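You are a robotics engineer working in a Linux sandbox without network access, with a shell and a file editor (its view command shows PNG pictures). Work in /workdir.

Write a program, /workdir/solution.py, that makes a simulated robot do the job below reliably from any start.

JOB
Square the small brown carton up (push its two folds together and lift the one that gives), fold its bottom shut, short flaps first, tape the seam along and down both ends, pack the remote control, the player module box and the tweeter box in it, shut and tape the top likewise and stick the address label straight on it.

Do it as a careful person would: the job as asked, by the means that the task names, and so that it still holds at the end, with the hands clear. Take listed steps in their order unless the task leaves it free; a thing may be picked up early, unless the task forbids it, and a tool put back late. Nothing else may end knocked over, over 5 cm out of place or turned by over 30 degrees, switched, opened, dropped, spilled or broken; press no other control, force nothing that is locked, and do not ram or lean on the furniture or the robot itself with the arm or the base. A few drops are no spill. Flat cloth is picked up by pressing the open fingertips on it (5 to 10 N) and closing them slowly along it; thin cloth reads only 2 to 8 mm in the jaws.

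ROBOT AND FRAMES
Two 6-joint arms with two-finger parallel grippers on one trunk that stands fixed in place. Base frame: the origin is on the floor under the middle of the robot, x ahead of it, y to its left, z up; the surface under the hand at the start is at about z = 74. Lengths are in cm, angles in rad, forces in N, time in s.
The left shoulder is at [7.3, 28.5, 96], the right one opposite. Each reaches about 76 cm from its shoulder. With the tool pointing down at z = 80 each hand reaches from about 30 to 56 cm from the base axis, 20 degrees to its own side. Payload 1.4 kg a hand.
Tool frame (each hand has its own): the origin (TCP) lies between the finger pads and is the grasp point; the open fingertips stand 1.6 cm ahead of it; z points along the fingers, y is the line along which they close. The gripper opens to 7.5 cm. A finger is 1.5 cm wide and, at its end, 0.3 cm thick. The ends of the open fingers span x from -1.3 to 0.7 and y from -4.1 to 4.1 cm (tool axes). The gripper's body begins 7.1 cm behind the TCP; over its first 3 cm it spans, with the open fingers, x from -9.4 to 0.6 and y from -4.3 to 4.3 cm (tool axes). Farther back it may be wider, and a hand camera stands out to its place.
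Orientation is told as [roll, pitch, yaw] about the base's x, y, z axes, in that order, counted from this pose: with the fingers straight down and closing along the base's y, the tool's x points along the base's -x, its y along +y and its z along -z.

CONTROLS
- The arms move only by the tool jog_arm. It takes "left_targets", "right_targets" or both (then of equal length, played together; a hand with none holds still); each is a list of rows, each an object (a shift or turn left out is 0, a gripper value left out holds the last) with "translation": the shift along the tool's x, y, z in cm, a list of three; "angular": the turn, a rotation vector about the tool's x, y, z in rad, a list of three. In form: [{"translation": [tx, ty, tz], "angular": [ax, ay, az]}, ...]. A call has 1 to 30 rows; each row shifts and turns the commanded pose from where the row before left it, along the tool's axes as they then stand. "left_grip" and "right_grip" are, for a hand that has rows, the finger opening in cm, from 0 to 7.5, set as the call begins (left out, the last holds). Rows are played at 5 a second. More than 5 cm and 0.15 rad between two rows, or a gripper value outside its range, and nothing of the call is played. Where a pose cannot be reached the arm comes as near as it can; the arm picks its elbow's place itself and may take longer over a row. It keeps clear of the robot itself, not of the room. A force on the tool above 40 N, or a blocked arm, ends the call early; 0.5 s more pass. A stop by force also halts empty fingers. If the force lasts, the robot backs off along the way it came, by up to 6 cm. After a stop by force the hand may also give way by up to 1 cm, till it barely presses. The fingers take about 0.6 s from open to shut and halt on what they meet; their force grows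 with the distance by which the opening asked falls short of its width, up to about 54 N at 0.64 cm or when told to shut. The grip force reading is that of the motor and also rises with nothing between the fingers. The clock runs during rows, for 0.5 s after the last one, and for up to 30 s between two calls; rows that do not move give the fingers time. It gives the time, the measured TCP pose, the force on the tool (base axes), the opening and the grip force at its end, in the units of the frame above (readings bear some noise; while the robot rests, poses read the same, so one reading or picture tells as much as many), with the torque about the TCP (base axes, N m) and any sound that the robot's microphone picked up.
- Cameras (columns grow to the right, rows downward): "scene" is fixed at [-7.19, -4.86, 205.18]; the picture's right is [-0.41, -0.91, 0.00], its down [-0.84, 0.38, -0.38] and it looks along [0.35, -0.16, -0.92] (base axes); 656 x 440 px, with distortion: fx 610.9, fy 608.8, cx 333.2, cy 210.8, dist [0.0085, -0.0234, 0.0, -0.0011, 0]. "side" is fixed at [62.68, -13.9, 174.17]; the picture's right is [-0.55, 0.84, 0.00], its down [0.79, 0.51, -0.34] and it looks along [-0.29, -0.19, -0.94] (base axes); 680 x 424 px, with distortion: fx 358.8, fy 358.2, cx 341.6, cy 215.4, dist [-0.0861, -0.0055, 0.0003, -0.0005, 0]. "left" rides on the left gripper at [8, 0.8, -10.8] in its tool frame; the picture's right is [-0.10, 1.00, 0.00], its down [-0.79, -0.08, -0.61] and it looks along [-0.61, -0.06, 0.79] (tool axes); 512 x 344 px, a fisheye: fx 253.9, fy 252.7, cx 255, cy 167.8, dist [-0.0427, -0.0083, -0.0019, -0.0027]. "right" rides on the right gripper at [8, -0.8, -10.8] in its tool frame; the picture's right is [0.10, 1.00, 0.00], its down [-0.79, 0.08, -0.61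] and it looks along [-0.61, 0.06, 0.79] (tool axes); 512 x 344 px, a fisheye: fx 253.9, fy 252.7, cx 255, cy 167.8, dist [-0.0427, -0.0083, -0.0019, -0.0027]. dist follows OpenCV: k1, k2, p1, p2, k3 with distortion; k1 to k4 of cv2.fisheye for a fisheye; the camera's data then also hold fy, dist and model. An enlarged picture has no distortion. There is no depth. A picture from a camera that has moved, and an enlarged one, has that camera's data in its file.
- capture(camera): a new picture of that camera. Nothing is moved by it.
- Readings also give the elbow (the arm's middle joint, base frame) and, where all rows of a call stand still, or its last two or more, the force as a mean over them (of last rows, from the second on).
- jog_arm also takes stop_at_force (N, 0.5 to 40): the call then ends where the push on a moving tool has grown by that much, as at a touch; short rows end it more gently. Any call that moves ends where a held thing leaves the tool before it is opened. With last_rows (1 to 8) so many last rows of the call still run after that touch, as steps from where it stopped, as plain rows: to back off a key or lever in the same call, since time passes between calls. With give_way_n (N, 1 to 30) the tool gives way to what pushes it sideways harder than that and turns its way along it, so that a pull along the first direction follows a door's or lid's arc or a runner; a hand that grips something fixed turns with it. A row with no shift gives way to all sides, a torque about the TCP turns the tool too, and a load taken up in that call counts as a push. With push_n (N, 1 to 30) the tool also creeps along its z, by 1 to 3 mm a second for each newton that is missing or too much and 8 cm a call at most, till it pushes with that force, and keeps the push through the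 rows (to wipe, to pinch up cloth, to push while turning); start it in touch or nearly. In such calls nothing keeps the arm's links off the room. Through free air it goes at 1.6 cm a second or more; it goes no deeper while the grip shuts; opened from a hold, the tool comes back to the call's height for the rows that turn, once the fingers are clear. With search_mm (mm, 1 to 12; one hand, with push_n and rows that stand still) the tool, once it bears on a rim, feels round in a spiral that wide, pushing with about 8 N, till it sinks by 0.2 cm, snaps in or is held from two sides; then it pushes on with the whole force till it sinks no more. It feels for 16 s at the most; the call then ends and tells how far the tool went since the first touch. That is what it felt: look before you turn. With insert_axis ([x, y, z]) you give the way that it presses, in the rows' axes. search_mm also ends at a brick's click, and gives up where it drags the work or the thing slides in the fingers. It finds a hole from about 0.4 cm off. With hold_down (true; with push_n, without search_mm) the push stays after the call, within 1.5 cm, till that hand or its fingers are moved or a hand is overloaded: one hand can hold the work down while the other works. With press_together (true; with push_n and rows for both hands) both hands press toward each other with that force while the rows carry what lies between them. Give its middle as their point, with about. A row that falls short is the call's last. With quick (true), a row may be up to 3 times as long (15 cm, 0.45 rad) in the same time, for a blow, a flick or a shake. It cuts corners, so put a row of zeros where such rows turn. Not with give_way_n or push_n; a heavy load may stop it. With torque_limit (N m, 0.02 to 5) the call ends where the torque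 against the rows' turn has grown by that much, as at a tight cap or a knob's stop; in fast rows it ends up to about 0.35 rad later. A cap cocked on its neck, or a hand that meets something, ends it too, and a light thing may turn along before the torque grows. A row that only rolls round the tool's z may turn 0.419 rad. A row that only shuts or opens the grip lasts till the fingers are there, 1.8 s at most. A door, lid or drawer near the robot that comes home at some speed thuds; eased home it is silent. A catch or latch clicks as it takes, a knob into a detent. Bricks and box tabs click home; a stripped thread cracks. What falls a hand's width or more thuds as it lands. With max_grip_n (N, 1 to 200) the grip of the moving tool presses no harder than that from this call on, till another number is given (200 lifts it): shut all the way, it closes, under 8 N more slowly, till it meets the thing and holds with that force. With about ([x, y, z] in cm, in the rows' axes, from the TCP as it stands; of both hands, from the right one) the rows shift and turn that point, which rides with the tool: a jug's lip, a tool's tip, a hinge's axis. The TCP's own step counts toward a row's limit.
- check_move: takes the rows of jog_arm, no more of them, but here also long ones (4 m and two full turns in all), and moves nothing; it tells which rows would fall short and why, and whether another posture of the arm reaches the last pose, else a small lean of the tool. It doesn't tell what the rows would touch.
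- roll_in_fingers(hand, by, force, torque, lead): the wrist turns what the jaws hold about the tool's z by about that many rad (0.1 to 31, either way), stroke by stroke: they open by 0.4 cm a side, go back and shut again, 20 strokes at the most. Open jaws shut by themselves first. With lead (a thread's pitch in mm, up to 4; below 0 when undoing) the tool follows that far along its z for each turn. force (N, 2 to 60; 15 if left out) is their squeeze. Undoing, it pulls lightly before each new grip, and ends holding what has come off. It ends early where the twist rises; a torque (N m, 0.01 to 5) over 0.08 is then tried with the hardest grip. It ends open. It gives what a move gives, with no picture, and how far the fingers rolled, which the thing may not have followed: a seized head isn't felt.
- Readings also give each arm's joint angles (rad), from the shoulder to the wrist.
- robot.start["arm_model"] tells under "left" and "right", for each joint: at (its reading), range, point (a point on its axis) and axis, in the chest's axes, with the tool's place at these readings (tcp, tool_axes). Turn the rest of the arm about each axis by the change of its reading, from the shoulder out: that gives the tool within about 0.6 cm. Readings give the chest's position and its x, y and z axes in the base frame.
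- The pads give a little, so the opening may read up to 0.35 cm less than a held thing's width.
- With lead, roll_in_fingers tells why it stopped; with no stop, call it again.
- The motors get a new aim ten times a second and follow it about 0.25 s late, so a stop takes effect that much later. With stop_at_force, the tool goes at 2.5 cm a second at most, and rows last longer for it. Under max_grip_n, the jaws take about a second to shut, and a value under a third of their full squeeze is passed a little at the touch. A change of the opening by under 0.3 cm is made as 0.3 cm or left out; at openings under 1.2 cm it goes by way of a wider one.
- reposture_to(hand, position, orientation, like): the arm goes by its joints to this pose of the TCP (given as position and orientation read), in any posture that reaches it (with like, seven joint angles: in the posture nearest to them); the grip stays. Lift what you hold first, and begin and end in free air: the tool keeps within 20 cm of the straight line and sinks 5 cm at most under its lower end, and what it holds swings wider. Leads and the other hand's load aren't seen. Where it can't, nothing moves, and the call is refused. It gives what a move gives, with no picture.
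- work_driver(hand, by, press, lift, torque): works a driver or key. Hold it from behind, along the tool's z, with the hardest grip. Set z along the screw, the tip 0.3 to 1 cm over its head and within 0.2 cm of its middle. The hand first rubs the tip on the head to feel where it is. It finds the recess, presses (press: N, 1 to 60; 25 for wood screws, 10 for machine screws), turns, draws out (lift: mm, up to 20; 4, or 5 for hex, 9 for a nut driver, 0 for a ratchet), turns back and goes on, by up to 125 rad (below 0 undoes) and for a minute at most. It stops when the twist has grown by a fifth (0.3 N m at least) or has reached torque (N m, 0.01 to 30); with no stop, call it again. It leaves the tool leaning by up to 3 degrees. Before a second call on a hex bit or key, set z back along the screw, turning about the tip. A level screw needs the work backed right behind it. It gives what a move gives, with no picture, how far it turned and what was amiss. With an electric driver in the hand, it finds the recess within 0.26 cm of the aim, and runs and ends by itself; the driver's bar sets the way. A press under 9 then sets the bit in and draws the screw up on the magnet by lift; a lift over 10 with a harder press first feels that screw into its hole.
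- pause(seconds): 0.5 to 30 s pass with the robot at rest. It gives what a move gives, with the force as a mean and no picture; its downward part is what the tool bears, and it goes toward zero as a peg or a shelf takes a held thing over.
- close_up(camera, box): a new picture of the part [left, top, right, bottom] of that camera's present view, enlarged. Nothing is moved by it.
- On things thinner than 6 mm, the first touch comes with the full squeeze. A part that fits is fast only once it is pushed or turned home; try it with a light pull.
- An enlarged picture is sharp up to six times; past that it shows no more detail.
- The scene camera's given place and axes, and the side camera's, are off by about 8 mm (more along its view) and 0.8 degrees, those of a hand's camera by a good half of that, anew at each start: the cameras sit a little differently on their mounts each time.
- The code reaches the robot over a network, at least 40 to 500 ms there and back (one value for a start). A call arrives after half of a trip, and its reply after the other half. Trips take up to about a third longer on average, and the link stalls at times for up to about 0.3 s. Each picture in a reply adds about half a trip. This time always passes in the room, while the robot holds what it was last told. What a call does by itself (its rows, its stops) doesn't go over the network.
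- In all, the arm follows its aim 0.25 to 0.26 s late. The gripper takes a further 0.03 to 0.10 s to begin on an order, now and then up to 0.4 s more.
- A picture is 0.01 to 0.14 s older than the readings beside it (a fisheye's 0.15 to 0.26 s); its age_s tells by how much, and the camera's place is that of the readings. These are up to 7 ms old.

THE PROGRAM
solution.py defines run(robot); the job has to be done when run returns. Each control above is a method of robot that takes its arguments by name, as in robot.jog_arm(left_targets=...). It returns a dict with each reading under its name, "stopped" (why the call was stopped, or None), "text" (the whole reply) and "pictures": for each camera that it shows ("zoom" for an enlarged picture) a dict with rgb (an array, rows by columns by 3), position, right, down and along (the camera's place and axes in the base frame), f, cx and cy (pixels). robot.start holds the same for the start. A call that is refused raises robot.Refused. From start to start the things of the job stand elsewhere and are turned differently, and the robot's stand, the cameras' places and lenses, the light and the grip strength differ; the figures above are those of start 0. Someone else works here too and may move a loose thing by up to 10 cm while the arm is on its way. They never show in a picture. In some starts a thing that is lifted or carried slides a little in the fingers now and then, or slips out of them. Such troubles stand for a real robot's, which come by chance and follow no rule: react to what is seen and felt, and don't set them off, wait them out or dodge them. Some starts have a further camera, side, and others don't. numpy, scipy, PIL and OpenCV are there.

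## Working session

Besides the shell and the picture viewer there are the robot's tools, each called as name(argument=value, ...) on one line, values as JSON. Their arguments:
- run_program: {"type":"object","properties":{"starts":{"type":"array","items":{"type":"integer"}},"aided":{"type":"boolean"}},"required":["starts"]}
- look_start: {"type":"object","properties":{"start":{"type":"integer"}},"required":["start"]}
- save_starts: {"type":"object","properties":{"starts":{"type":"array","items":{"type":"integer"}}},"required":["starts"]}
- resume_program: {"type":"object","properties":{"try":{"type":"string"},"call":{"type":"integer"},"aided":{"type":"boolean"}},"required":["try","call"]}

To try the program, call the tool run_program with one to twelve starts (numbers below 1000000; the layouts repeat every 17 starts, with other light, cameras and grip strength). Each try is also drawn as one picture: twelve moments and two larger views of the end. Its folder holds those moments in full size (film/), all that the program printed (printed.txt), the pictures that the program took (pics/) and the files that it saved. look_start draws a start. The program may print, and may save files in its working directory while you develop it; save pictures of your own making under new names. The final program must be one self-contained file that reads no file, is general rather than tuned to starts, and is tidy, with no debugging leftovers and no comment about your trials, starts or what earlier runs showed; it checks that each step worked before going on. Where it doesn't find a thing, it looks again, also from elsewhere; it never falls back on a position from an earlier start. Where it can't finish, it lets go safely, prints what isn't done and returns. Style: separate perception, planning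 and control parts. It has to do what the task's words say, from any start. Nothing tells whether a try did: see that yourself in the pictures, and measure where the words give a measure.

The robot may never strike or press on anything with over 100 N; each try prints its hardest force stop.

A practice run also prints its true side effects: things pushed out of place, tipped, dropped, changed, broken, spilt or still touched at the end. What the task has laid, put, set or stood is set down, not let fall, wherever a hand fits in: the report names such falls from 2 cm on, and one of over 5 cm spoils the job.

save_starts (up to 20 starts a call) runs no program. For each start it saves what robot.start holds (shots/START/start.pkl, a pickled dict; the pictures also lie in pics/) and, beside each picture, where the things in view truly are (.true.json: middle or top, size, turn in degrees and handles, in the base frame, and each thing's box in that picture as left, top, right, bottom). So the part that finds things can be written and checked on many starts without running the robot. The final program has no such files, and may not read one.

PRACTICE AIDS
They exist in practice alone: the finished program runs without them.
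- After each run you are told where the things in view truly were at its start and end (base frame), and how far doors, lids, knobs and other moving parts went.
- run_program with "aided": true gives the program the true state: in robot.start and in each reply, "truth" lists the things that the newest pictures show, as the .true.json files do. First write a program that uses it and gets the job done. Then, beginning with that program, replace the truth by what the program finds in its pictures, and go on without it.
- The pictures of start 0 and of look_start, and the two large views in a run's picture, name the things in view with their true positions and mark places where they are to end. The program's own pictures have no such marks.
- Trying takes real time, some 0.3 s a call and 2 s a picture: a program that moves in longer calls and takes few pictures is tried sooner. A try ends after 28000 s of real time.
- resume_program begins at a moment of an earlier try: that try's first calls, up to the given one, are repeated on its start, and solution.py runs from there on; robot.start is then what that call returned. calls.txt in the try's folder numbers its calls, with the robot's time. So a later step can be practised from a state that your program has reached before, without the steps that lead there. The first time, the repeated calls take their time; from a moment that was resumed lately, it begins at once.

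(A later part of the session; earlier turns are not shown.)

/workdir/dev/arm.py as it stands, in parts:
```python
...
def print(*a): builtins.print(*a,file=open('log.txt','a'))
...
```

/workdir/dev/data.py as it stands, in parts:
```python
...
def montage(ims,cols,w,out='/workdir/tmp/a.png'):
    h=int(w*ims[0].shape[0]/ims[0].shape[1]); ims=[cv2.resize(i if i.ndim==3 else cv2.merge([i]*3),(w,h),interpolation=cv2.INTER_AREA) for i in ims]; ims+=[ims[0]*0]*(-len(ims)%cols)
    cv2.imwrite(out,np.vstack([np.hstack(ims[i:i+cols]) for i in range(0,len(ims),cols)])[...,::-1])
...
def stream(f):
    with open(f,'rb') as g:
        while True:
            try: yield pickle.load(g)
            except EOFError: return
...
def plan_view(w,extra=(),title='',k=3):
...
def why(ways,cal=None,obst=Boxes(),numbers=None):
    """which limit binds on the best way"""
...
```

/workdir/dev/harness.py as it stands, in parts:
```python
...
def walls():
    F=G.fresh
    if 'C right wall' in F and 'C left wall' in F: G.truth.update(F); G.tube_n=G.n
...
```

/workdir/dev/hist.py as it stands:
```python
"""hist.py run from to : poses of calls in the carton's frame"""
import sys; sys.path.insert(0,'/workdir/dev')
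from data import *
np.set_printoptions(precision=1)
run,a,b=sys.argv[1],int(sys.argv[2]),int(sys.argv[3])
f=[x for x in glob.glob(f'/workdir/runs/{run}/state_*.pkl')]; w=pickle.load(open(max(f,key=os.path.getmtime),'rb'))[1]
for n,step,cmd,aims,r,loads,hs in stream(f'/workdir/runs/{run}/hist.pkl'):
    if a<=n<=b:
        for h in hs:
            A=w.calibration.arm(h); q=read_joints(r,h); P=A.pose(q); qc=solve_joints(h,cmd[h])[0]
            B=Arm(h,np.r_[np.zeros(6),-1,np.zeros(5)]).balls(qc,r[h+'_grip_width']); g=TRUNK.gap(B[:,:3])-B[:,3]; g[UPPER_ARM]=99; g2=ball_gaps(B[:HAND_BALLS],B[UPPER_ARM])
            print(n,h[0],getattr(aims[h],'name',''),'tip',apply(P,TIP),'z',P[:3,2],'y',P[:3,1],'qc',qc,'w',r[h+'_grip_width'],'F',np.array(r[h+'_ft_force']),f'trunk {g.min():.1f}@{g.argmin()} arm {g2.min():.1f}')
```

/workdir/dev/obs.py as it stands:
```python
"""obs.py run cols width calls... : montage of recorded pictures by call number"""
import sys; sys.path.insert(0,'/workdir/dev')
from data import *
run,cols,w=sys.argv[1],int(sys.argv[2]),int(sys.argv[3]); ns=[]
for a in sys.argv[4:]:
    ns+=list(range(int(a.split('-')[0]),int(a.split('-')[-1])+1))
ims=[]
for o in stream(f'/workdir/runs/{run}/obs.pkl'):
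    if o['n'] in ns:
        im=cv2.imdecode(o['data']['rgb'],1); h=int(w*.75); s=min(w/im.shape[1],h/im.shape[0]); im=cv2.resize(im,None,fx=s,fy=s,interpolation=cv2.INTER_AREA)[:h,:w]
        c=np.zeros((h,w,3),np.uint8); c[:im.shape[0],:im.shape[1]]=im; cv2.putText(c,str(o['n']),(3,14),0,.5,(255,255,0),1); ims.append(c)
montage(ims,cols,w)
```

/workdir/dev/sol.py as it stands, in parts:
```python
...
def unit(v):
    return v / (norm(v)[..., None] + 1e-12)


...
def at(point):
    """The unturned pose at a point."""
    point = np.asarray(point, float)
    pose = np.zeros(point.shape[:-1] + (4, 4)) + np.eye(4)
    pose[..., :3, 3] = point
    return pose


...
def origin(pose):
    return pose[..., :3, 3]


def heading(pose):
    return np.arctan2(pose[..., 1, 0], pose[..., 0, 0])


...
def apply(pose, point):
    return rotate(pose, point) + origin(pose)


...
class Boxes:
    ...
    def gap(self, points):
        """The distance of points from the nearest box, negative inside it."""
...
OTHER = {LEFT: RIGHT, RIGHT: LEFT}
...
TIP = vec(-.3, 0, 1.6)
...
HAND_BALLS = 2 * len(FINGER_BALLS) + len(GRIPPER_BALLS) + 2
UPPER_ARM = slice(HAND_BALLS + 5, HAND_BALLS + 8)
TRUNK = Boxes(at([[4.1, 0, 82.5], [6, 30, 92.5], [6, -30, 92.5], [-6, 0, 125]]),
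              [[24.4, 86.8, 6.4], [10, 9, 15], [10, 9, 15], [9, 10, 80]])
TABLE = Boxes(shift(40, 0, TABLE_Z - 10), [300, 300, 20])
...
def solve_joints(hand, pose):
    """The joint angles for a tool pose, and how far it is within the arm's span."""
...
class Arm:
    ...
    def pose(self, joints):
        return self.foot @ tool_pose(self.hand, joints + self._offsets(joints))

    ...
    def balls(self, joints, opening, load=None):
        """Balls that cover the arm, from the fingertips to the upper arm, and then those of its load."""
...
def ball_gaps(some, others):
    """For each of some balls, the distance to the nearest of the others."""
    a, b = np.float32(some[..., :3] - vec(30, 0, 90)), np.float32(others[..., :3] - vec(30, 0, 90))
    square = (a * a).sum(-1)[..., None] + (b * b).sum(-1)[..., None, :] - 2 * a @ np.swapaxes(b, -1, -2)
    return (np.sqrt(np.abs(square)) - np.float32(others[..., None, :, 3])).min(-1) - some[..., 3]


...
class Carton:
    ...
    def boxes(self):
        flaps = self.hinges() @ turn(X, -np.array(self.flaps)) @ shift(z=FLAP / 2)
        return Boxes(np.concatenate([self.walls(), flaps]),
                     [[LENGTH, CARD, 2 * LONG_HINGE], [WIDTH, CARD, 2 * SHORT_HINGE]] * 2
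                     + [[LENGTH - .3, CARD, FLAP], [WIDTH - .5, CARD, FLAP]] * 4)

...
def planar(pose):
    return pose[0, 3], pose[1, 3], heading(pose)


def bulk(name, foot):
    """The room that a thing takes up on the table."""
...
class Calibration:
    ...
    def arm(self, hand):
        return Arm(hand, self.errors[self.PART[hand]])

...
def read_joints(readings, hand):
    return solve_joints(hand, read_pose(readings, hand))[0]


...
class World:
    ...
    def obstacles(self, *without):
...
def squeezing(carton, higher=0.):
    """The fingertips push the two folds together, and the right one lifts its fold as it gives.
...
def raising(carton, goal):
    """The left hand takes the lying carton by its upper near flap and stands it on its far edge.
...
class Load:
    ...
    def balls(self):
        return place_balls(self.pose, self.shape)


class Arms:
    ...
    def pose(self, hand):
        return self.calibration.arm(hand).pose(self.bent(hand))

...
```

```bash
cd /workdir && cat > dev/tube.py <<'E'
"""tube.py run a b: true tube pose (full) and hands after each move"""
import sys; sys.path.insert(0,'/workdir/dev')
from data import *
np.set_printoptions(precision=1,suppress=True,linewidth=200)
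run,a,b=sys.argv[1],int(sys.argv[2]),int(sys.argv[3])
fits=[f for f in stream(f'/workdir/runs/{run}/fits.pkl')]; f=([f for f in fits if f[0]<=a] or fits[:1])[-1]; cal=f[6]
T=dict(stream(f'/workdir/runs/{run}/truth.pkl')); v=lambda x,p=1:'['+' '.join(f'{y:.{p}f}' for y in x)+']'
def tube(T):
    c=lambda k:np.array(T['C '+k]['centre'])
    u=unit(c('right wall')-c('left wall')); w=-unit(np.array(T['C right wall']['axis'])); n=unit(np.cross(u,w)); P=at((c('right wall')+c('left wall'))/2); P[:3,:3]=np.column_stack([np.cross(w,n),w,n]); return P
for n,step,cmd,aims,r,loads,hs in stream(f'/workdir/runs/{run}/hist.pkl'):
    if n>b: break
    if n<a: continue
    t=T.get(n,{}); s='?'
    if 'C right wall' in t and 'C left wall' in t:
        P=tube(t); s=f"{v(origin(P)-74*Z)} y{np.degrees(heading(P)):.0f} r{np.degrees(np.arctan2(-P[2,1],P[2,2])):.0f} p{np.degrees(np.arcsin(P[2,0])):.0f} s{t['C right wall']['now']:.0f} "+' '.join(f"{k[2:4]}{k.split()[2][0]}{x['now']:.0f}" for k,x in sorted(t.items()) if 'flap' in k and 'now' in x and abs(x['now'])>2.5 and abs(x['now']-90)>2)
    print(n,getattr(aims[hs[-1]],'name','')[:5],s,*[h[0]+v(apply(cal.arm(h).pose(read_joints(r,h)),TIP)-74*Z)+f"w{r[h+'_grip_width']:.1f}" for h in hs])
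E
for x in "0 157 171" "1 118 135" "3 117 131" "4 76 93"; do set -- $x; echo "## $1"; python3 dev/tube.py 063_start$1 $2 $3; done
```

```text
## 0
158  [39.7 -14.3 7.4] y-99 r0 p0 s87  l[24.6 -14.0 15.0]w4.0
159  [39.7 -14.3 7.4] y-99 r0 p0 s87  r[13.1 -18.6 29.9]w4.5
164 reach [39.7 -14.3 7.4] y-99 r0 p0 s87  l[29.5 -14.8 14.2]w4.0
165 reach [39.7 -14.4 7.4] y-99 r1 p-0 s85 bab-11 l[29.7 -15.2 15.5]w0.3
166 swing [38.2 -14.9 13.6] y-95 r72 p-0 s83  l[41.8 -17.8 25.1]w0.3
167 swing [38.7 -14.8 13.4] y-95 r74 p-0 s82  l[41.8 -17.8 25.0]w1.6
168 settl [42.1 -15.2 11.9] y-96 r90 p0 s82  l[49.0 -18.4 21.7]w1.6
169 leave [42.1 -15.2 11.9] y-96 r90 p0 s82  l[48.8 -15.8 27.8]w1.6
## 1
119  [44.4 -9.9 7.4] y-124 r0 p0 s87  l[33.4 0.7 14.9]w4.0
124 reach [44.4 -9.9 7.4] y-124 r0 p0 s87  l[37.8 -1.8 14.1]w4.0
125 reach [44.4 -10.0 7.5] y-125 r2 p-0 s85 bab-10 l[38.3 -2.2 15.4]w0.3
126 swing [41.3 -11.2 12.3] y-100 r38 p-0 s80 bab-32 l[40.7 -8.4 25.3]w0.5
127 swing [43.1 -10.6 12.0] y-115 r35 p-0 s74 bab-19 l[41.1 -8.4 24.1]w1.7
128 settl [45.0 -11.3 12.8] y-118 r45 p0 s72 bab-22 l[46.0 -10.4 25.2]w1.7
129 leave [41.3 -7.0 13.8] y-116 r64 p-0 s76 bab-10 l[45.4 -7.0 25.9]w1.7
134  [32.4 -4.5 7.5] y-111 r2 p-0 s76 bab-11 l[46.3 -7.1 29.3]w1.6 r[44.1 -19.9 29.0]w4.5
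135  [32.6 -4.9 7.2] y-109 r0 p-0 s76 bab-11 l[46.3 -6.9 29.1]w1.6
## 3
118  [37.5 -27.5 7.4] y-112 r0 p0 s88  l[24.9 -17.9 14.6]w4.0
123 reach [37.5 -27.5 7.4] y-112 r0 p0 s88  l[29.4 -20.1 14.5]w4.0
124 reach [37.4 -27.6 7.6] y-112 r2 p1 s86 bab-10 l[29.6 -20.6 15.9]w0.3
125 swing [38.0 -24.9 11.5] y-110 r29 p-1 s85 bab-45 l[37.7 -20.6 25.1]w0.3
126 swing [41.9 -25.0 12.0] y-120 r29 p-0 s82 bab-22 l[40.2 -19.9 25.1]w1.6
127 settl [46.6 -26.6 12.7] y-121 r41 p0 s84 bab-14 l[47.4 -22.3 24.8]w1.6
128 leave [43.5 -22.4 13.9] y-123 r52 p1 s86 bab-18 l[47.6 -18.6 27.5]w1.6
## 4
77  [38.8 -21.4 7.4] y-125 r0 p0 s87  l[26.7 -11.8 14.6]w4.0
82 reach [38.8 -21.4 7.4] y-125 r0 p0 s87  l[31.2 -14.9 14.6]w4.0
83 reach [38.7 -21.5 7.5] y-125 r2 p-0 s86 bab-10 l[31.5 -15.3 15.8]w0.3
84 swing [38.4 -22.6 11.6] y-110 r31 p0 s84 bab-39 frt7 l[37.2 -20.8 25.0]w0.6
85 swing [39.9 -22.6 11.3] y-121 r29 p0 s76 bab-32 l[38.0 -20.7 24.2]w1.6
86 settl [42.4 -23.6 11.8] y-126 r35 p-0 s71 bab-33 l[41.7 -22.9 24.6]w1.8
87 leave [41.8 -20.0 12.5] y-125 r41 p-0 s70 bab-31 l[42.0 -20.0 25.4]w1.8
92  [40.2 -17.5 13.8] y-120 r63 p0 s74 bab-17 l[43.5 -17.0 28.2]w1.6 r[36.5 -31.6 23.4]w4.5
93  [40.0 -17.5 13.8] y-120 r62 p-0 s74 bab-17 l[43.6 -16.8 27.9]w1.6
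```

```bash
cd /workdir && cat dev/data.py | sed -n 1,200p | grep -n "^def " ; grep -A14 "^def why" dev/data.py; egrep -A14 "== square" runs/063_start7/log.txt | cut -c1-200; ls runs/063_start7 | head -30; sed -n 125,132p runs/063_start7/calls.txt | cut -c1-300
```

```text
6:def tpose(t): return at(t['centre'])@turn(Z,D(t['yaw']))
7:def true_flat(n):
14:def start_pics(n,cal=None):
17:def montage(ims,cols,w,out='/workdir/tmp/a.png'):
20:def u8(a,lo,hi): return np.uint8(np.clip((np.nan_to_num(a,nan=lo)-lo)/(hi-lo),0,1)*255)
21:def stream(f):
26:def load_obs(run,cal=None,keep=lambda o:True):
32:def draw(p,model,values,obst=Boxes(),k=2,crop=True):
43:def true_cal(ps,n,cal):
55:def wire(im,p,boxes,k=1,col=(0,255,0)):
62:def plan_view(w,extra=(),title='',k=3):
73:def true_carton(T,yaw=-QUARTER):
88:def why(ways,cal=None,obst=Boxes(),numbers=None):
def why(ways,cal=None,obst=Boxes(),numbers=None):
    """which limit binds on the best way"""
    cal=cal or Calibration(); n,room=(numbers,0) if numbers else choose(cal,ways,obst); print('room %.1f'%room,n)
    for h,k in n.items():
        w=ways[h]; P=w.poses[k]; q,r=cal.arm(h).solve(P); g=clearances(cal.arm(h).balls(q,w.opening,w.load),obst+w.avoid,None,w.slack)
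        names=[s for s,a in w.stages.items() for _ in a]
        for i,s in enumerate(names): print(h[0],s[:6].ljust(6),origin(P[i]).round(0),'z',P[i][:3,2].round(1),'q',q[i].round(1),'reach %.1f gap %.1f@%d'%(r[i],g[i].min(),g[i].argmin()))
        if w.swept is not None: print('swept %.1f'%(obst+TRUNK).gap(w.swept).min(),'liking %.1f'%w.liking[k])
109 == square t=134 cpu=27
117 TEXT right hand out of reach, approached as far as the arm can: row 2 (row 2: the arm would meet the robot's body; short by 1.1 cm and 0.052 rad)
123 judge 0.45 0.66 [0.2 -0.1 0.5]
130 TEXT stops so far: 1, the hardest at 40 N / stopped in row 4 (left hand): the force on the tool passed its limit at 40 N (the readings are from after the stop); the commanded pose is now the measu
130 TROUBLE a move was stopped (stopped in row 4 (left hand): the force on the too square_up:2391 play:2098 move:1931 _play:2028
131 TEXT stops so far: 1, the hardest at 40 N
132 TEXT stops so far: 1, the hardest at 40 N
133 TEXT stops so far: 1, the hardest at 40 N
134 TEXT stops so far: 1, the hardest at 40 N
135 TEXT stops so far: 1, the hardest at 40 N
139 judge 0.52 0.68 [0 -0.1 0.3]
140 TEXT stops so far: 1, the hardest at 40 N
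145 TEXT stops so far: 1, the hardest at 40 N
146 TEXT right hand out of reach, approached as far as the arm can: row 9 (row 9: the arm would meet the robot's body; short by 0.4 cm and 0.017 rad) / stops so far: 1, the hardest at 40 N
147 TEXT right hand out of reach, approached as far as the arm can: row 1 (row 1: the arm would meet the robot's body; short by 1.2 cm and 0.052 rad) / stops so far: 1, the hardest at 40 N
calls.txt
film
film.png
fits.pkl
held.pkl
hist.pkl
log.txt
obs.pkl
pics
printed.txt
solution.py
state_fail.pkl
state_room.pkl
state_square.pkl
state_survey.pkl
truth.pkl
125 155.0 s capture
126 155.2 s capture
127 155.4 s close_up
128 155.7 s close_up
129 157.6 s jog_arm
130 159.1 s jog_arm
131 159.9 s jog_arm
132 161.8 s jog_arm
```

```bash
cd /workdir && egrep -A14 "== seal2" runs/063_start0/log.txt | cut -c1-200; python3 dev/trace.py 063_start0 396 408;  python3 dev/roller.py 063_start0 400 408; echo; python3 dev/roller.py 063_start0 299 307; egrep -A24 "== seal2" runs/063_start1/log.txt | cut -c1-160
```

```text
359 == seal2 t=457 cpu=48
404 TEXT heard: rip, rip
405 TEXT heard: snap
407 FAIL RuntimeError dev abort persist:2707 seal:2607 lay_strip:2578 play:2098
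407 == fail t=531 cpu=59
carton [42.2 -16.3 -92.5]
396  [0.0 0.0] 0 s89 [90 90 90 90] r[34.8 -9.2 -0.2]
397  " r[16.4 2.6 13.3]
402 ready " r[16.5 2.5 12.8]
403 touch [-2.4 0.0] 3 s89 [90 90 90 90] l[-2.1 -0.0 2.0]17N r[12.9 2.5 12.5]6N
404 climb [-2.4 0.1] 3 s89 [90 90 90 90] l[-3.5 0.5 1.8]17N r[10.7 2.3 21.0]
405 press " r[8.4 -1.0 10.9]11N
406 leave [-4.8 0.4] 0 s89 [90 90 90 90] l[-17.0 -0.1 7.4]
407 roll [-12.3 2.0] -9 s89 [90 90 90 90] r[-1.7 -0.2 12.1]11N
402 ready aim [14.6 -0.  -6. ] is [14.5 -0.  -6.1] gun err [-0.4  0.4  0.9] carton [-0.1  0.1 -4.9] 
403 touch aim [11.6 -0.  -6. ] is [10.4 -0.2 -6.3] gun err [-0.8  0.5  0.9] carton [-2.5  0.2 -4.9] 
404 climb aim [ 8.8 -0.   2.3] is [ 8.7 -0.1  2.1] gun err [-0.4  0.3  0.9] carton [-2.5  0.3 -4.9] rip, rip
405 press aim [ 4.  -0.   1.2] is [ 9.4 -9.  -6.2] gun err [-0.1 -0.4 -0.6] carton [-2.5  0.3 -4.9] snap
407 roll aim [-4.  -0.   1.2] is [-1.2 -6.7 -5.5] gun err [-0.3 -0.4 -0.6] carton [-12.3   2.2  -4.9] 

300 ready aim [14.6  0.  -6. ] is [14.3 -0.  -6.3] gun err [-0.4  0.3  0.7] carton [-0.2 -0.1 -4.9] 
301 touch aim [11.6  0.  -6. ] is [12.6 -0.3 -6.4] gun err [-0.7  0.5  0.8] carton [-0.2 -0.1 -4.9] 
302 climb aim [8.8 0.  2.3] is [ 8.7 -0.1  2.3] gun err [-0.4  0.2  0.6] carton [-0.2 -0.1 -4.9] rip
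303 press aim [4.  0.  1.2] is [3.1 0.4 1.6] gun err [-0.2 -0.2 -0.4] carton [-0.2 -0.1 -4.9] rip, rip, rip
305 roll aim [-4.   0.   1.2] is [-5.6  0.2  1.6] gun err [-0.3 -0.2 -0.3] carton [-0.1 -0.2 -4.9] rip, rip
306 cut aim [-4.5  0.  11. ] is [-4.5  0.  11. ] gun err [-0.5 -0.   0.5] carton  snap
343 == seal2 t=468 cpu=58
354 see tape None
356 see tape None
357 TEXT left hand out of reach, approached as far as the arm can: row 18 (row 18: the arm would meet the robot's body; short by 2.6 cm and 0.122 rad)
395 TEXT heard: rip
396 TEXT heard: rip, rip
398 TEXT heard: rip, rip
399 TEXT heard: snap
415 done [42 -11.8 11.9] y90 r90 Kb90 Fb90 Lb90 Rb90
415 == up2 t=586 cpu=74
444 done [41.7 -11.8 5] y94 r-90 Kb90 Fb90 Lb90
444 == pack1 t=631 cpu=77
476 TEXT the right forearm leant on something, up to 8 N
477 TEXT the right forearm leant on something, up to 8 N
478 TEXT the right forearm leant on something, up to 5 N
483 done [43.3 -11.8 5] y95 r-90 Kb90 Fb90 Lb90
483 == pack2 t=669 cpu=84
495 siding play r [52 10] [43 -32] 0s
546 done [42.8 -11.8 5] y95 r-90 Kb90 Fb90 Lb90
546 == pack3 t=738 cpu=92
572 held twee [0.4 -0.6] 4.00 [-0.2 -0.1 0.4]
579 held twee [-0.4 1.3] -1.00 [-0.1 0.2 -1.1]
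579 TROUBLE the tweeter box slides in the fingers pack:2638
584 held twee [0 -0] -0.00 [-0 -0 -1]
587 held twee [-0 0] -1.00 [-0.2 -0.2 -1.1]
```

```bash
cd /workdir && python3 dev/trace.py 063_start0 264 306 | egrep "press|touch|brace|climb|roll|lower"; echo;  python3 dev/trace.py 063_start0 372 404 | egrep "press|touch|brace|climb|roll|lower"; echo; python3 dev/trace.py 063_start1 366 399 | egrep "press|touch|brace|climb|roll|lower"; python3 - <<'E'
import sys; sys.path.insert(0,'/workdir/dev')
from data import *
np.set_printoptions(precision=1,suppress=True)
for run,ns in (('063_start0',(300,301,302,402,403,404)),('063_start1',(393,394,395))):
  for n,step,cmd,aims,r,loads,hs in stream(f'/workdir/runs/{run}/hist.pkl'):
    if n in ns:
        o=[]
        for h in HANDS:
            q=read_joints(r,h); qc=solve_joints(h,cmd[h])[0]
            o.append((np.array(r[h+'_ft_force']),np.degrees(qc-q)))
        print(n,*o[0],'|',*o[1])
E
```

```text
267 lower [0.0 0.0] 0 s89 [28 90 90 90] l[-3.8 -3.0 4.7]
275 press " l[-3.2 -0.1 1.6]17N
286 lower ? r[40.5 -27.3 -16.2]
291 lower " r[40.5 -27.2 -16.2]
301 touch " l[-3.2 0.1 1.8]17N r[14.3 2.8 12.5]7N
302 climb " l[-3.4 0.1 1.7]17N r[10.8 2.7 21.1]
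303 press " r[5.7 2.9 20.4]11N
305 roll [0.0 0.2] 0 s89 [90 90 90 90] r[-2.6 2.8 20.2]11N

376 lower [0.0 0.0] 0 s89 [90 90 90 90] l[-3.3 0.5 0.7]
377 press " l[-3.0 0.6 1.9]17N
388 lower " r[37.9 -30.3 -16.1]
393 lower " r[37.8 -30.2 -16.1]
403 touch [-2.4 0.0] 3 s89 [90 90 90 90] l[-2.0 -0.1 1.9]17N r[12.8 2.5 12.6]6N
404 climb [-2.4 0.1] 3 s89 [90 90 90 90] l[-3.4 0.4 1.7]17N r[10.7 2.4 21.0]

367 lower [0.0 0.0] 0 s90 [90 90 90 90] l[-3.5 -0.1 0.5]
368 press [-0.0 -0.1] 0 s90 [90 90 90 90] l[-2.8 -0.1 1.4]17N
379 lower " r[44.5 -38.6 -16.1]
384 lower " r[44.4 -38.7 -16.1]
394 touch [-0.0 -0.2] 0 s90 [90 90 90 90] l[-3.0 -0.3 1.4]17N r[13.9 2.5 12.2]7N
395 climb " l[-3.1 -0.2 1.5]17N r[10.6 2.5 20.7]
396 press [-0.1 -0.2] 0 s90 [90 90 90 90] r[5.5 2.7 20.4]11N
398 roll [-0.1 -0.1] 0 s90 [90 90 90 90] r[-2.9 2.6 20.2]11N
300 [ 0.1  0.7 20.4] [-0.1  7.2  5.3  7.5 -8.9 -0.4] | [-1.9 -0.7 -4.5] [-0.1 -0.8 -2.  -4.4  0.  -0.6]
301 [ 1.4  1.7 19. ] [-1.   6.7  4.5  5.3 -6.2 -0.2] | [-1.4 -8.5 -6. ] [ 1.9 -1.1 -1.9 -8.4 -9.2  9.2]
302 [ 0.4 -1.2 19.6] [ 0.3  7.1  4.4  8.4 -8.4 -0.1] | [-0.9 -2.3 -3.6] [-0.1 -0.6 -1.6 -4.3  0.4 -0.1]
402 [ 0.   1.2 19. ] [-0.3  7.3  4.6 11.4 -8.   1.1] | [ 0.1  0.  -0.9] [-0.1 -0.8 -1.4 -5.3 -0.4 -0.5]
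403 [ 4.  -2.4 18. ] [-0.3  6.4  3.7 10.  -6.7  1.2] | [-0.2 -4.4 -7.6] [ 1.5 -1.  -1.9 -6.1 -7.   6.5]
404 [ 1.3 -1.6 18.4] [ 0.   7.1  4.1 11.2 -7.6  0.7] | [ 1.1 -0.8 -1.7] [ 0.5 -0.6 -1.7 -4.8  1.2 -0.2]
393 [ 2.7 -2.  19.8] [ 0.1  6.6  5.7 12.8 -7.5 -0.5] | [ 2.2  1.5 -5.7] [ 0.2 -1.4 -1.1 -5.5  0.5 -0.5]
394 [ 3.9 -1.  18.8] [-0.6  6.1  4.4 10.3 -5.  -0.4] | [ 0.7 -5.8 -2.9] [ 1.9 -1.4 -1.9 -8.3 -8.7  8.8]
395 [-0.1 -0.9 17.5] [ 0.5  6.2  5.1 13.1 -7.1 -0.3] | [ 0.8 -2.  -5. ] [ 0.  -1.  -1.6 -4.6  0.5 -0.4]
```

```bash
cd /workdir && cat > tmp/d.py <<'E'
import sys; sys.path.insert(0,'/workdir/dev')
from data import *
np.set_printoptions(precision=1,suppress=True)
n,w,t=pickle.load(open('/workdir/runs/063_start2/state_up1.pkl','rb'))
why(raising(w.world.carton,w.spot),w.calibration,w.world.obstacles('carton'))
print(planar(w.spot),planar(w.world.carton.foot),planar(w.world.places['leaflet']))
a=plan_view(w.world,title='2')
n,w,t=pickle.load(open('/workdir/runs/063_start2/state_square.pkl','rb')); b=plan_view(w.world,title='2 sq'); print(planar(w.world.carton.foot))
n,w,t=pickle.load(open('/workdir/runs/063_start7/state_square.pkl','rb')); c=plan_view(w.world,title='7 sq'); print(planar(w.world.carton.foot),planar(w.spot))
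why(squeezing(w.world.carton),w.calibration,w.world.obstacles('carton'))
montage([a,b,c],3,420)
E
python3 tmp/d.py | egrep -v "^l (lift|leave|pinch|lower|squee|strai)|^r (lift|leave)"
```

```text
room -1.7 {'left': np.int64(20)}
l ready  [26.  5. 89.] z [ 0.6 -0.8 -0.2] q [-1.1  0.3  3.1 -1.7 -0.1  1.3] reach -1.4 gap -1.2@32
l reach  [31.  3. 89.] z [ 0.6 -0.8 -0.2] q [-0.9  0.4  3.  -1.6  0.   1.4] reach -0.3 gap 1.6@32
l swing  [32.  0. 95.] z [ 0.6 -0.8 -0.2] q [-1.   0.1  2.8 -1.1 -0.1  1.4] reach 2.7 gap 4.6@32
l swing  [34. -3. 99.] z [ 0.5 -0.7 -0.4] q [-1.  -0.1  2.4 -0.3 -0.   1.2] reach 8.3 gap 7.7@39
l swing  [ 36.  -7. 102.] z [ 0.4 -0.7 -0.6] q [-0.9  0.1  1.8  0.3  0.1  1. ] reach 12.7 gap 7.7@39
l swing  [ 40. -13. 101.] z [ 0.2 -0.6 -0.8] q [-0.9  0.7  0.9  0.9  0.2  0.8] reach 3.1 gap 6.2@39
l swing  [ 40. -13.  99.] z [ 0.2 -0.6 -0.8] q [-0.9  0.6  1.   0.8  0.2  0.8] reach 3.7 gap 6.2@39
l settle [ 44. -14.  98.] z [ 0.2 -0.6 -0.8] q [-0.8  0.8  0.8  0.9  0.3  0.8] reach 2.0 gap 6.1@39
l settle [ 47. -14.  96.] z [ 0.2 -0.6 -0.8] q [-0.8  1.   0.5  1.   0.3  0.8] reach 0.5 gap 6.2@39
swept 4.6 liking -2.2
(np.float64(40.0), np.float64(-14.0), np.float64(-1.6580627893946132)) (np.float64(40.32595427037698), np.float64(-0.8913276983000542), np.float64(-1.9042368777768832)) (np.float64(59.512196664276544), np.float64(-8.074526800255418), np.float64(-1.70160624625936))
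(np.float64(36.88467769214528), np.float64(-6.360299854362286), np.float64(-1.8914720749862577))
(np.float64(30.48605271019918), np.float64(-21.232831544007077), np.float64(-1.8643710171598888)) (np.float64(38.0), np.float64(-22.0), np.float64(-1.7453292519943295))
room 1.1 {'left': np.int64(2), 'right': np.int64(4)}
l ready  [36. -2. 79.] z [-0.2 -0.6 -0.8] q [-0.6  0.8  1.6  0.5  0.6 -0.4] reach 11.1 gap 4.2@14
r ready  [ 25. -41.  80.] z [-0.2  0.6 -0.8] q [-0.7  0.5  2.1  0.9 -0.3 -1.1] reach 7.6 gap 2.8@31
r lower  [ 25. -41.  76.] z [-0.2  0.6 -0.8] q [-0.7  0.6  2.1  0.8 -0.3 -1. ] reach 9.4 gap 1.3@31
r lower  [ 25. -41.  76.] z [-0.2  0.6 -0.8] q [-0.7  0.6  2.1  0.8 -0.3 -1. ] reach 9.4 gap 1.3@31
r pinch  [ 26. -39.  76.] z [-0.2  0.6 -0.8] q [-0.6  0.6  2.1  0.7 -0.3 -1. ] reach 9.8 gap 1.7@31
r pinch  [ 26. -39.  76.] z [-0.2  0.6 -0.8] q [-0.6  0.6  2.1  0.7 -0.3 -1. ] reach 9.8 gap 1.7@31
r pinch  [ 26. -39.  78.] z [-0.2  0.6 -0.8] q [-0.6  0.6  2.1  0.8 -0.3 -1. ] reach 9.0 gap 2.5@31
r squeez [ 26. -39.  78.] z [-0.2  0.6 -0.8] q [-0.6  0.6  2.1  0.8 -0.3 -1. ] reach 9.0 gap 2.5@31
r strain [ 26. -39.  78.] z [-0.2  0.6 -0.8] q [-0.6  0.6  2.1  0.8 -0.3 -1. ] reach 9.0 gap 2.5@31
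```

View /workdir/tmp/a.png

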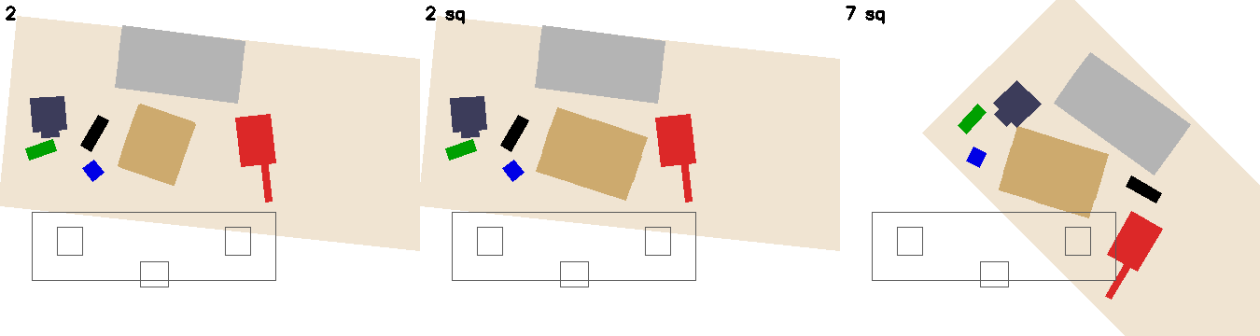

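```bash
cd /workdir && python3 - <<'E'
import sys; sys.path.insert(0,'/workdir/dev')
from data import *
np.set_printoptions(precision=1,suppress=True)
for run,a,b in (('063_start7',115,119),('063_start7',145,149)):
  for n,step,cmd,aims,r,loads,hs in stream(f'/workdir/runs/{run}/hist.pkl'):
    if a<=n<=b:
        print(n,getattr(aims[hs[-1]],'name',''),*[x for h in HANDS for x in (h[0],np.array(r[h+'_position']),'cmd',origin(cmd[h]),'F',np.array(r[h+'_ft_force']).round())])
E
sed -n '117,118p;146,148p' runs/063_start7/calls.txt; sed -n 1,60p src/c3_fit.py | head -5; grep -n "def fit" -A48 src/c3_fit.py | tail -52
```

```text
115 lower l [34.9 -2.4 75.7] cmd [34.4 -1.4 73.9] F [-5.  3.  6.] r [ 24.1 -42.8  74.1] cmd [ 24.1 -43.1  73.6] F [ 3. -2.  2.]
116 pinch l [34.3 -4.4 76.1] cmd [33.1 -8.4 78.5] F [ 1. 12.  1.] r [ 24.1 -40.3  76.5] cmd [ 24.3 -35.7  78. ] F [ -1. -12.  -2.]
117 squeeze l [34.3 -4.6 76.1] cmd [ 31.7 -11.1  80.8] F [-2. 20.  2.] r [ 24.  -40.2  76.6] cmd [ 24.3 -32.6  79.3] F [ -4. -14.   1.]
118 lift l [34.7 -4.6 76.5] cmd [34.2 -5.4 76.7] F [ 1. -1. -0.] r [ 28.6 -29.4  86.6] cmd [ 29.  -28.1  88.2] F [ 2. -1.  0.]
119 leave l [35.6 -1.3 77.7] cmd [35.3 -2.1 78.1] F [ 6. -4. -4.] r [ 24.4 -42.9  82.6] cmd [ 24.1 -41.3  83. ] F [ 0.  1. -2.]
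145 lower l [34.8 -2.9 75.8] cmd [34.1 -1.7 74. ] F [ 6. -3.  2.] r [ 23.4 -43.5  74.3] cmd [ 23.2 -43.9  73.8] F [ 0. -1.  5.]
146 pinch l [34.1 -4.7 76. ] cmd [33.  -8.8 78.6] F [ 1. 12.  5.] r [ 23.4 -41.4  74.3] cmd [ 23.2 -36.1  78.6] F [ -4. -10.   0.]
147 squeeze l [34.  -4.7 76. ] cmd [ 31.6 -11.5  81. ] F [ 6. 13.  3.] r [ 23.4 -41.4  74.4] cmd [ 22.8 -32.8  80.3] F [ -3. -10.   1.]
148 lift l [34.1 -4.7 76. ] cmd [34.  -5.8 76.7] F [ 1. 14.  4.] r [ 23.4 -41.4  74.4] cmd [ 27.8 -28.9  88.6] F [ -3. -11.   1.]
149 leave l [34.1 -5.2 76. ] cmd [35.  -2.5 78.2] F [0. 0. 0.] r [ 22.2 -42.7  73.5] cmd [ 23.3 -41.9  83. ] F [ 2. -3.  3.]
117 144.8 s jog_arm
118 149.0 s jog_arm
146 174.0 s jog_arm
147 174.9 s jog_arm
148 175.7 s jog_arm


# =============================================================================
# Perception: fitting the outline of a thing to pictures
# =============================================================================
134:def fit(model, pictures, prior, obstacles=Boxes(), start=None):
135-    """Improve an estimate by pictures. Without a start that is close already, search as far as its doubt goes."""
136-    known = len(prior.mean)
137-    shakes = np.concatenate([HAND_SHAKE if picture.camera in HANDS else FIXED_SHAKE for picture in pictures])
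138-    centre, certainty = np.r_[prior.mean, 0 * shakes], block_diag(prior.certainty, np.diag(shakes ** -2))
139-    unknowns = np.r_[prior.mean if start is None else start, 0 * shakes]
140-    for sweep in range(3):
141-        values, nudge = unknowns[ERRORS:known], 1e-4
142-        boxes = model.boxes(*values)
143-        nudged = np.array([model.boxes(*other).poses for other in values + nudge * np.eye(len(values))])
144-        found, blur = [], 2.5
145-        for number, picture in enumerate(pictures):
146-            shake = known + 6 * number + np.arange(6)
147-            picture.place(Calibration(unknowns[:ERRORS]), unknowns[shake])
148-            outline = Outline(picture, model, boxes, obstacles)
149-            if len(outline.pixels) < 5:
150-                continue
151-            columns = np.r_[Calibration.PART[picture.camera], shake]
152-            cameras = np.array([Calibration(other[:ERRORS]).camera_pose(picture) @ twist(other[shake])
153-                                for other in unknowns + nudge * np.eye(len(unknowns))[columns]])
154-            slopes = np.zeros((len(outline.pixels), len(unknowns)))
155-            slopes[:, columns] = outline.offsets(cameras, boxes.poses).T / nudge
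156-            slopes[:, ERRORS:known] = outline.offsets(picture.pose, nudged).T / nudge
157-            reach = 7
158-            if sweep == 0 and start is None:
159-                doubt = np.sqrt((slopes @ np.linalg.inv(certainty) * slopes).sum(1).mean())
160-                reach, blur = int(np.clip(3.5 * doubt, 7, 70)), max(blur, min(doubt / 3, 6))
161-            found.append((slopes, *outline.edges(reach), outline.outer))
162-        if not found:
163-            return replace(prior, support=0., edges=0)
164-        slopes, offsets, strengths, outer = map(np.concatenate, zip(*found))
165-        change, gained, supports = align(slopes, offsets, strengths, centre - unknowns, certainty, blur)
166-        unknowns = unknowns + change
167-    return Estimate(unknowns[:known], leading(gained, known), supports[outer].sum() / (outer.sum() + 3), outer.sum())
168-
169-
170-def find_mount(calibration, pictures):
171-    """Learn how a hand's camera sits from where its pictures show the tips of the open fingers."""
172-    picture, hand = pictures[0], pictures[0].camera
173-    tips = vec(.68, [-3.9, 3.9], 1.6)
174-
175-    def expected(errors):
176-        trial = Calibration(errors)
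177-        tool = trial.arm(hand).pose(picture.joints[hand])
178-        return picture.project(apply(picture.pose @ inverse(trial.camera_pose(picture)) @ tool, tips))
179-
180-    red = cv2.GaussianBlur(np.percentile([picture.rgb[..., 0] for picture in pictures], 70, axis=0), (0, 0), .7)
181-    pixels, seen = expected(calibration.errors), []
182-    for column, row in pixels.astype(int):
```

```bash
cd /workdir && grep -rhoE "(out of reach[^/]{0,140}|: rows? [0-9][^/]{0,110})" runs/*/log.txt runs/*/printed.txt 2>/dev/null | sed -E 's/out of reach, approached as far as the arm can//; s/[0-9.]+ cm/N cm/; s/[0-9.]+ rad/N rad/; s/[0-9]+/K/g' | cut -c1-120 | sort | uniq -c | sort -rn | head; sed -n '356,358p' runs/063_start1/calls.txt; python3 dev/hist.py 063_start1 357 358 | cut -c1-170
```

```text
      9 : row K (row K: the arm would meet the robot's body; short by N cm and N rad) 
      9 : row K (row K: the arm would meet the robot's body; short by N cm and N rad)
      3 : row K (row K: joint K at its end (K is at the shoulder); short by N cm and N rad) 
      2 : row K steps farther than a row can; nothing moved
      1 : row K (row K: the arm would meet the other arm; short by N cm and N rad; another posture of the arm reaches t
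356 483.8 s capture
357 489.3 s jog_arm
358 489.7 s capture
357 l  tip [ 18.6 -27.2  84.6] z [-0.  -0.5 -0.9] y [ 0.6  0.7 -0.4] qc [-1.4  1.3  0.3  1.3  0.5 -0.8] w 0.0 F [ 0.2  2.7 -0.8] trunk -2.3@0 arm 21.2
357 r  tip [ 17.6 -53.1  97.4] z [-0.1 -0.2 -1. ] y [-0.7  0.7 -0.1] qc [-1.  -0.3  2.1  1.2  0.4 -1.6] w 0.0 F [ 1.7  0.  -1.3] trunk 11.1@18 arm 12.6
```

```bash
cd /workdir && cat > dev/near.py <<'E'
"""near.py run calls...: which obstacle is nearest to each arm part"""
import sys; sys.path.insert(0,'/workdir/dev')
from data import *
np.set_printoptions(precision=1,suppress=True)
run=sys.argv[1]; ns=list(map(int,sys.argv[2:]))
fits=[f for f in stream(f'/workdir/runs/{run}/fits.pkl')]
for n,step,cmd,aims,r,loads,hs in stream(f'/workdir/runs/{run}/hist.pkl'):
    if n not in ns: continue
    f=([f for f in fits if f[0]<=n] or fits[:1])[-1]; w,cal=f[5],f[6]
    things={'walls':w.walls(),'trunk':TRUNK,'table':TABLE,'carton':f[7].boxes(),**{k[:6]:bulk(k,p) for k,p in w.places.items() if k not in w.held}}
    B={h:cal.arm(h).balls(read_joints(r,h),r[h+'_grip_width']) for h in HANDS}
    for h in hs:
        b=B[h]; o=[]
        for k,t in things.items():
            g=t.gap(b[:,:3])-b[:,3]
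            if k=='trunk': g[UPPER_ARM]=99
            for part,sl in (('f',slice(0,16)),('h',slice(16,HAND_BALLS)),('a',slice(HAND_BALLS,None))):
                if g[sl].min()<3: o.append(f'{k}:{part}{g[sl].argmin()+sl.start} {g[sl].min():.1f}')
        g=ball_gaps(b,B[OTHER[h]])
        print(n,h[0],getattr(aims[h],'name',''),*o,f'other@{g.argmin()} {g.min():.1f}','q',read_joints(r,h))
E
python3 dev/near.py 063_start1 472 473 474 475 476 477 478; python3 dev/obs.py 063_start1 2 560 473 474 475; cat dev/ed.py | head -20
```

```text
476 r lower table:f1 2.5 carton:f10 -1.4 carton:h18 -1.2 other@37 22.2 q [ 0.3  0.7  1.7  0.5 -0.3  1.8]
477 r  table:f1 2.6 carton:f12 -1.4 carton:h18 -1.2 other@37 22.2 q [ 0.3  0.7  1.7  0.5 -0.3  1.8]
478 r leave other@30 13.6 q [ 0.3  0.5  1.4  1.2 -0.3  1.8]
def sub(f,a,b,c=1):
    f=f if '/' in f else __import__('glob').glob('/workdir/src/'+f+'*.py')[0]
    s=open(f).read(); assert a in s,(f,a); open(f,'w').write(s.replace(a,b) if c==0 else s.replace(a,b,c))
def cut(f,a,b,new):
    """replace from a up to (not including) b"""
    f=f if '/' in f else __import__('glob').glob('/workdir/src/'+f+'*.py')[0]
    s=open(f).read(); i=s.index(a); j=s.index(b,i+1) if b else len(s); open(f,'w').write(s[:i]+new+s[j:])
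```

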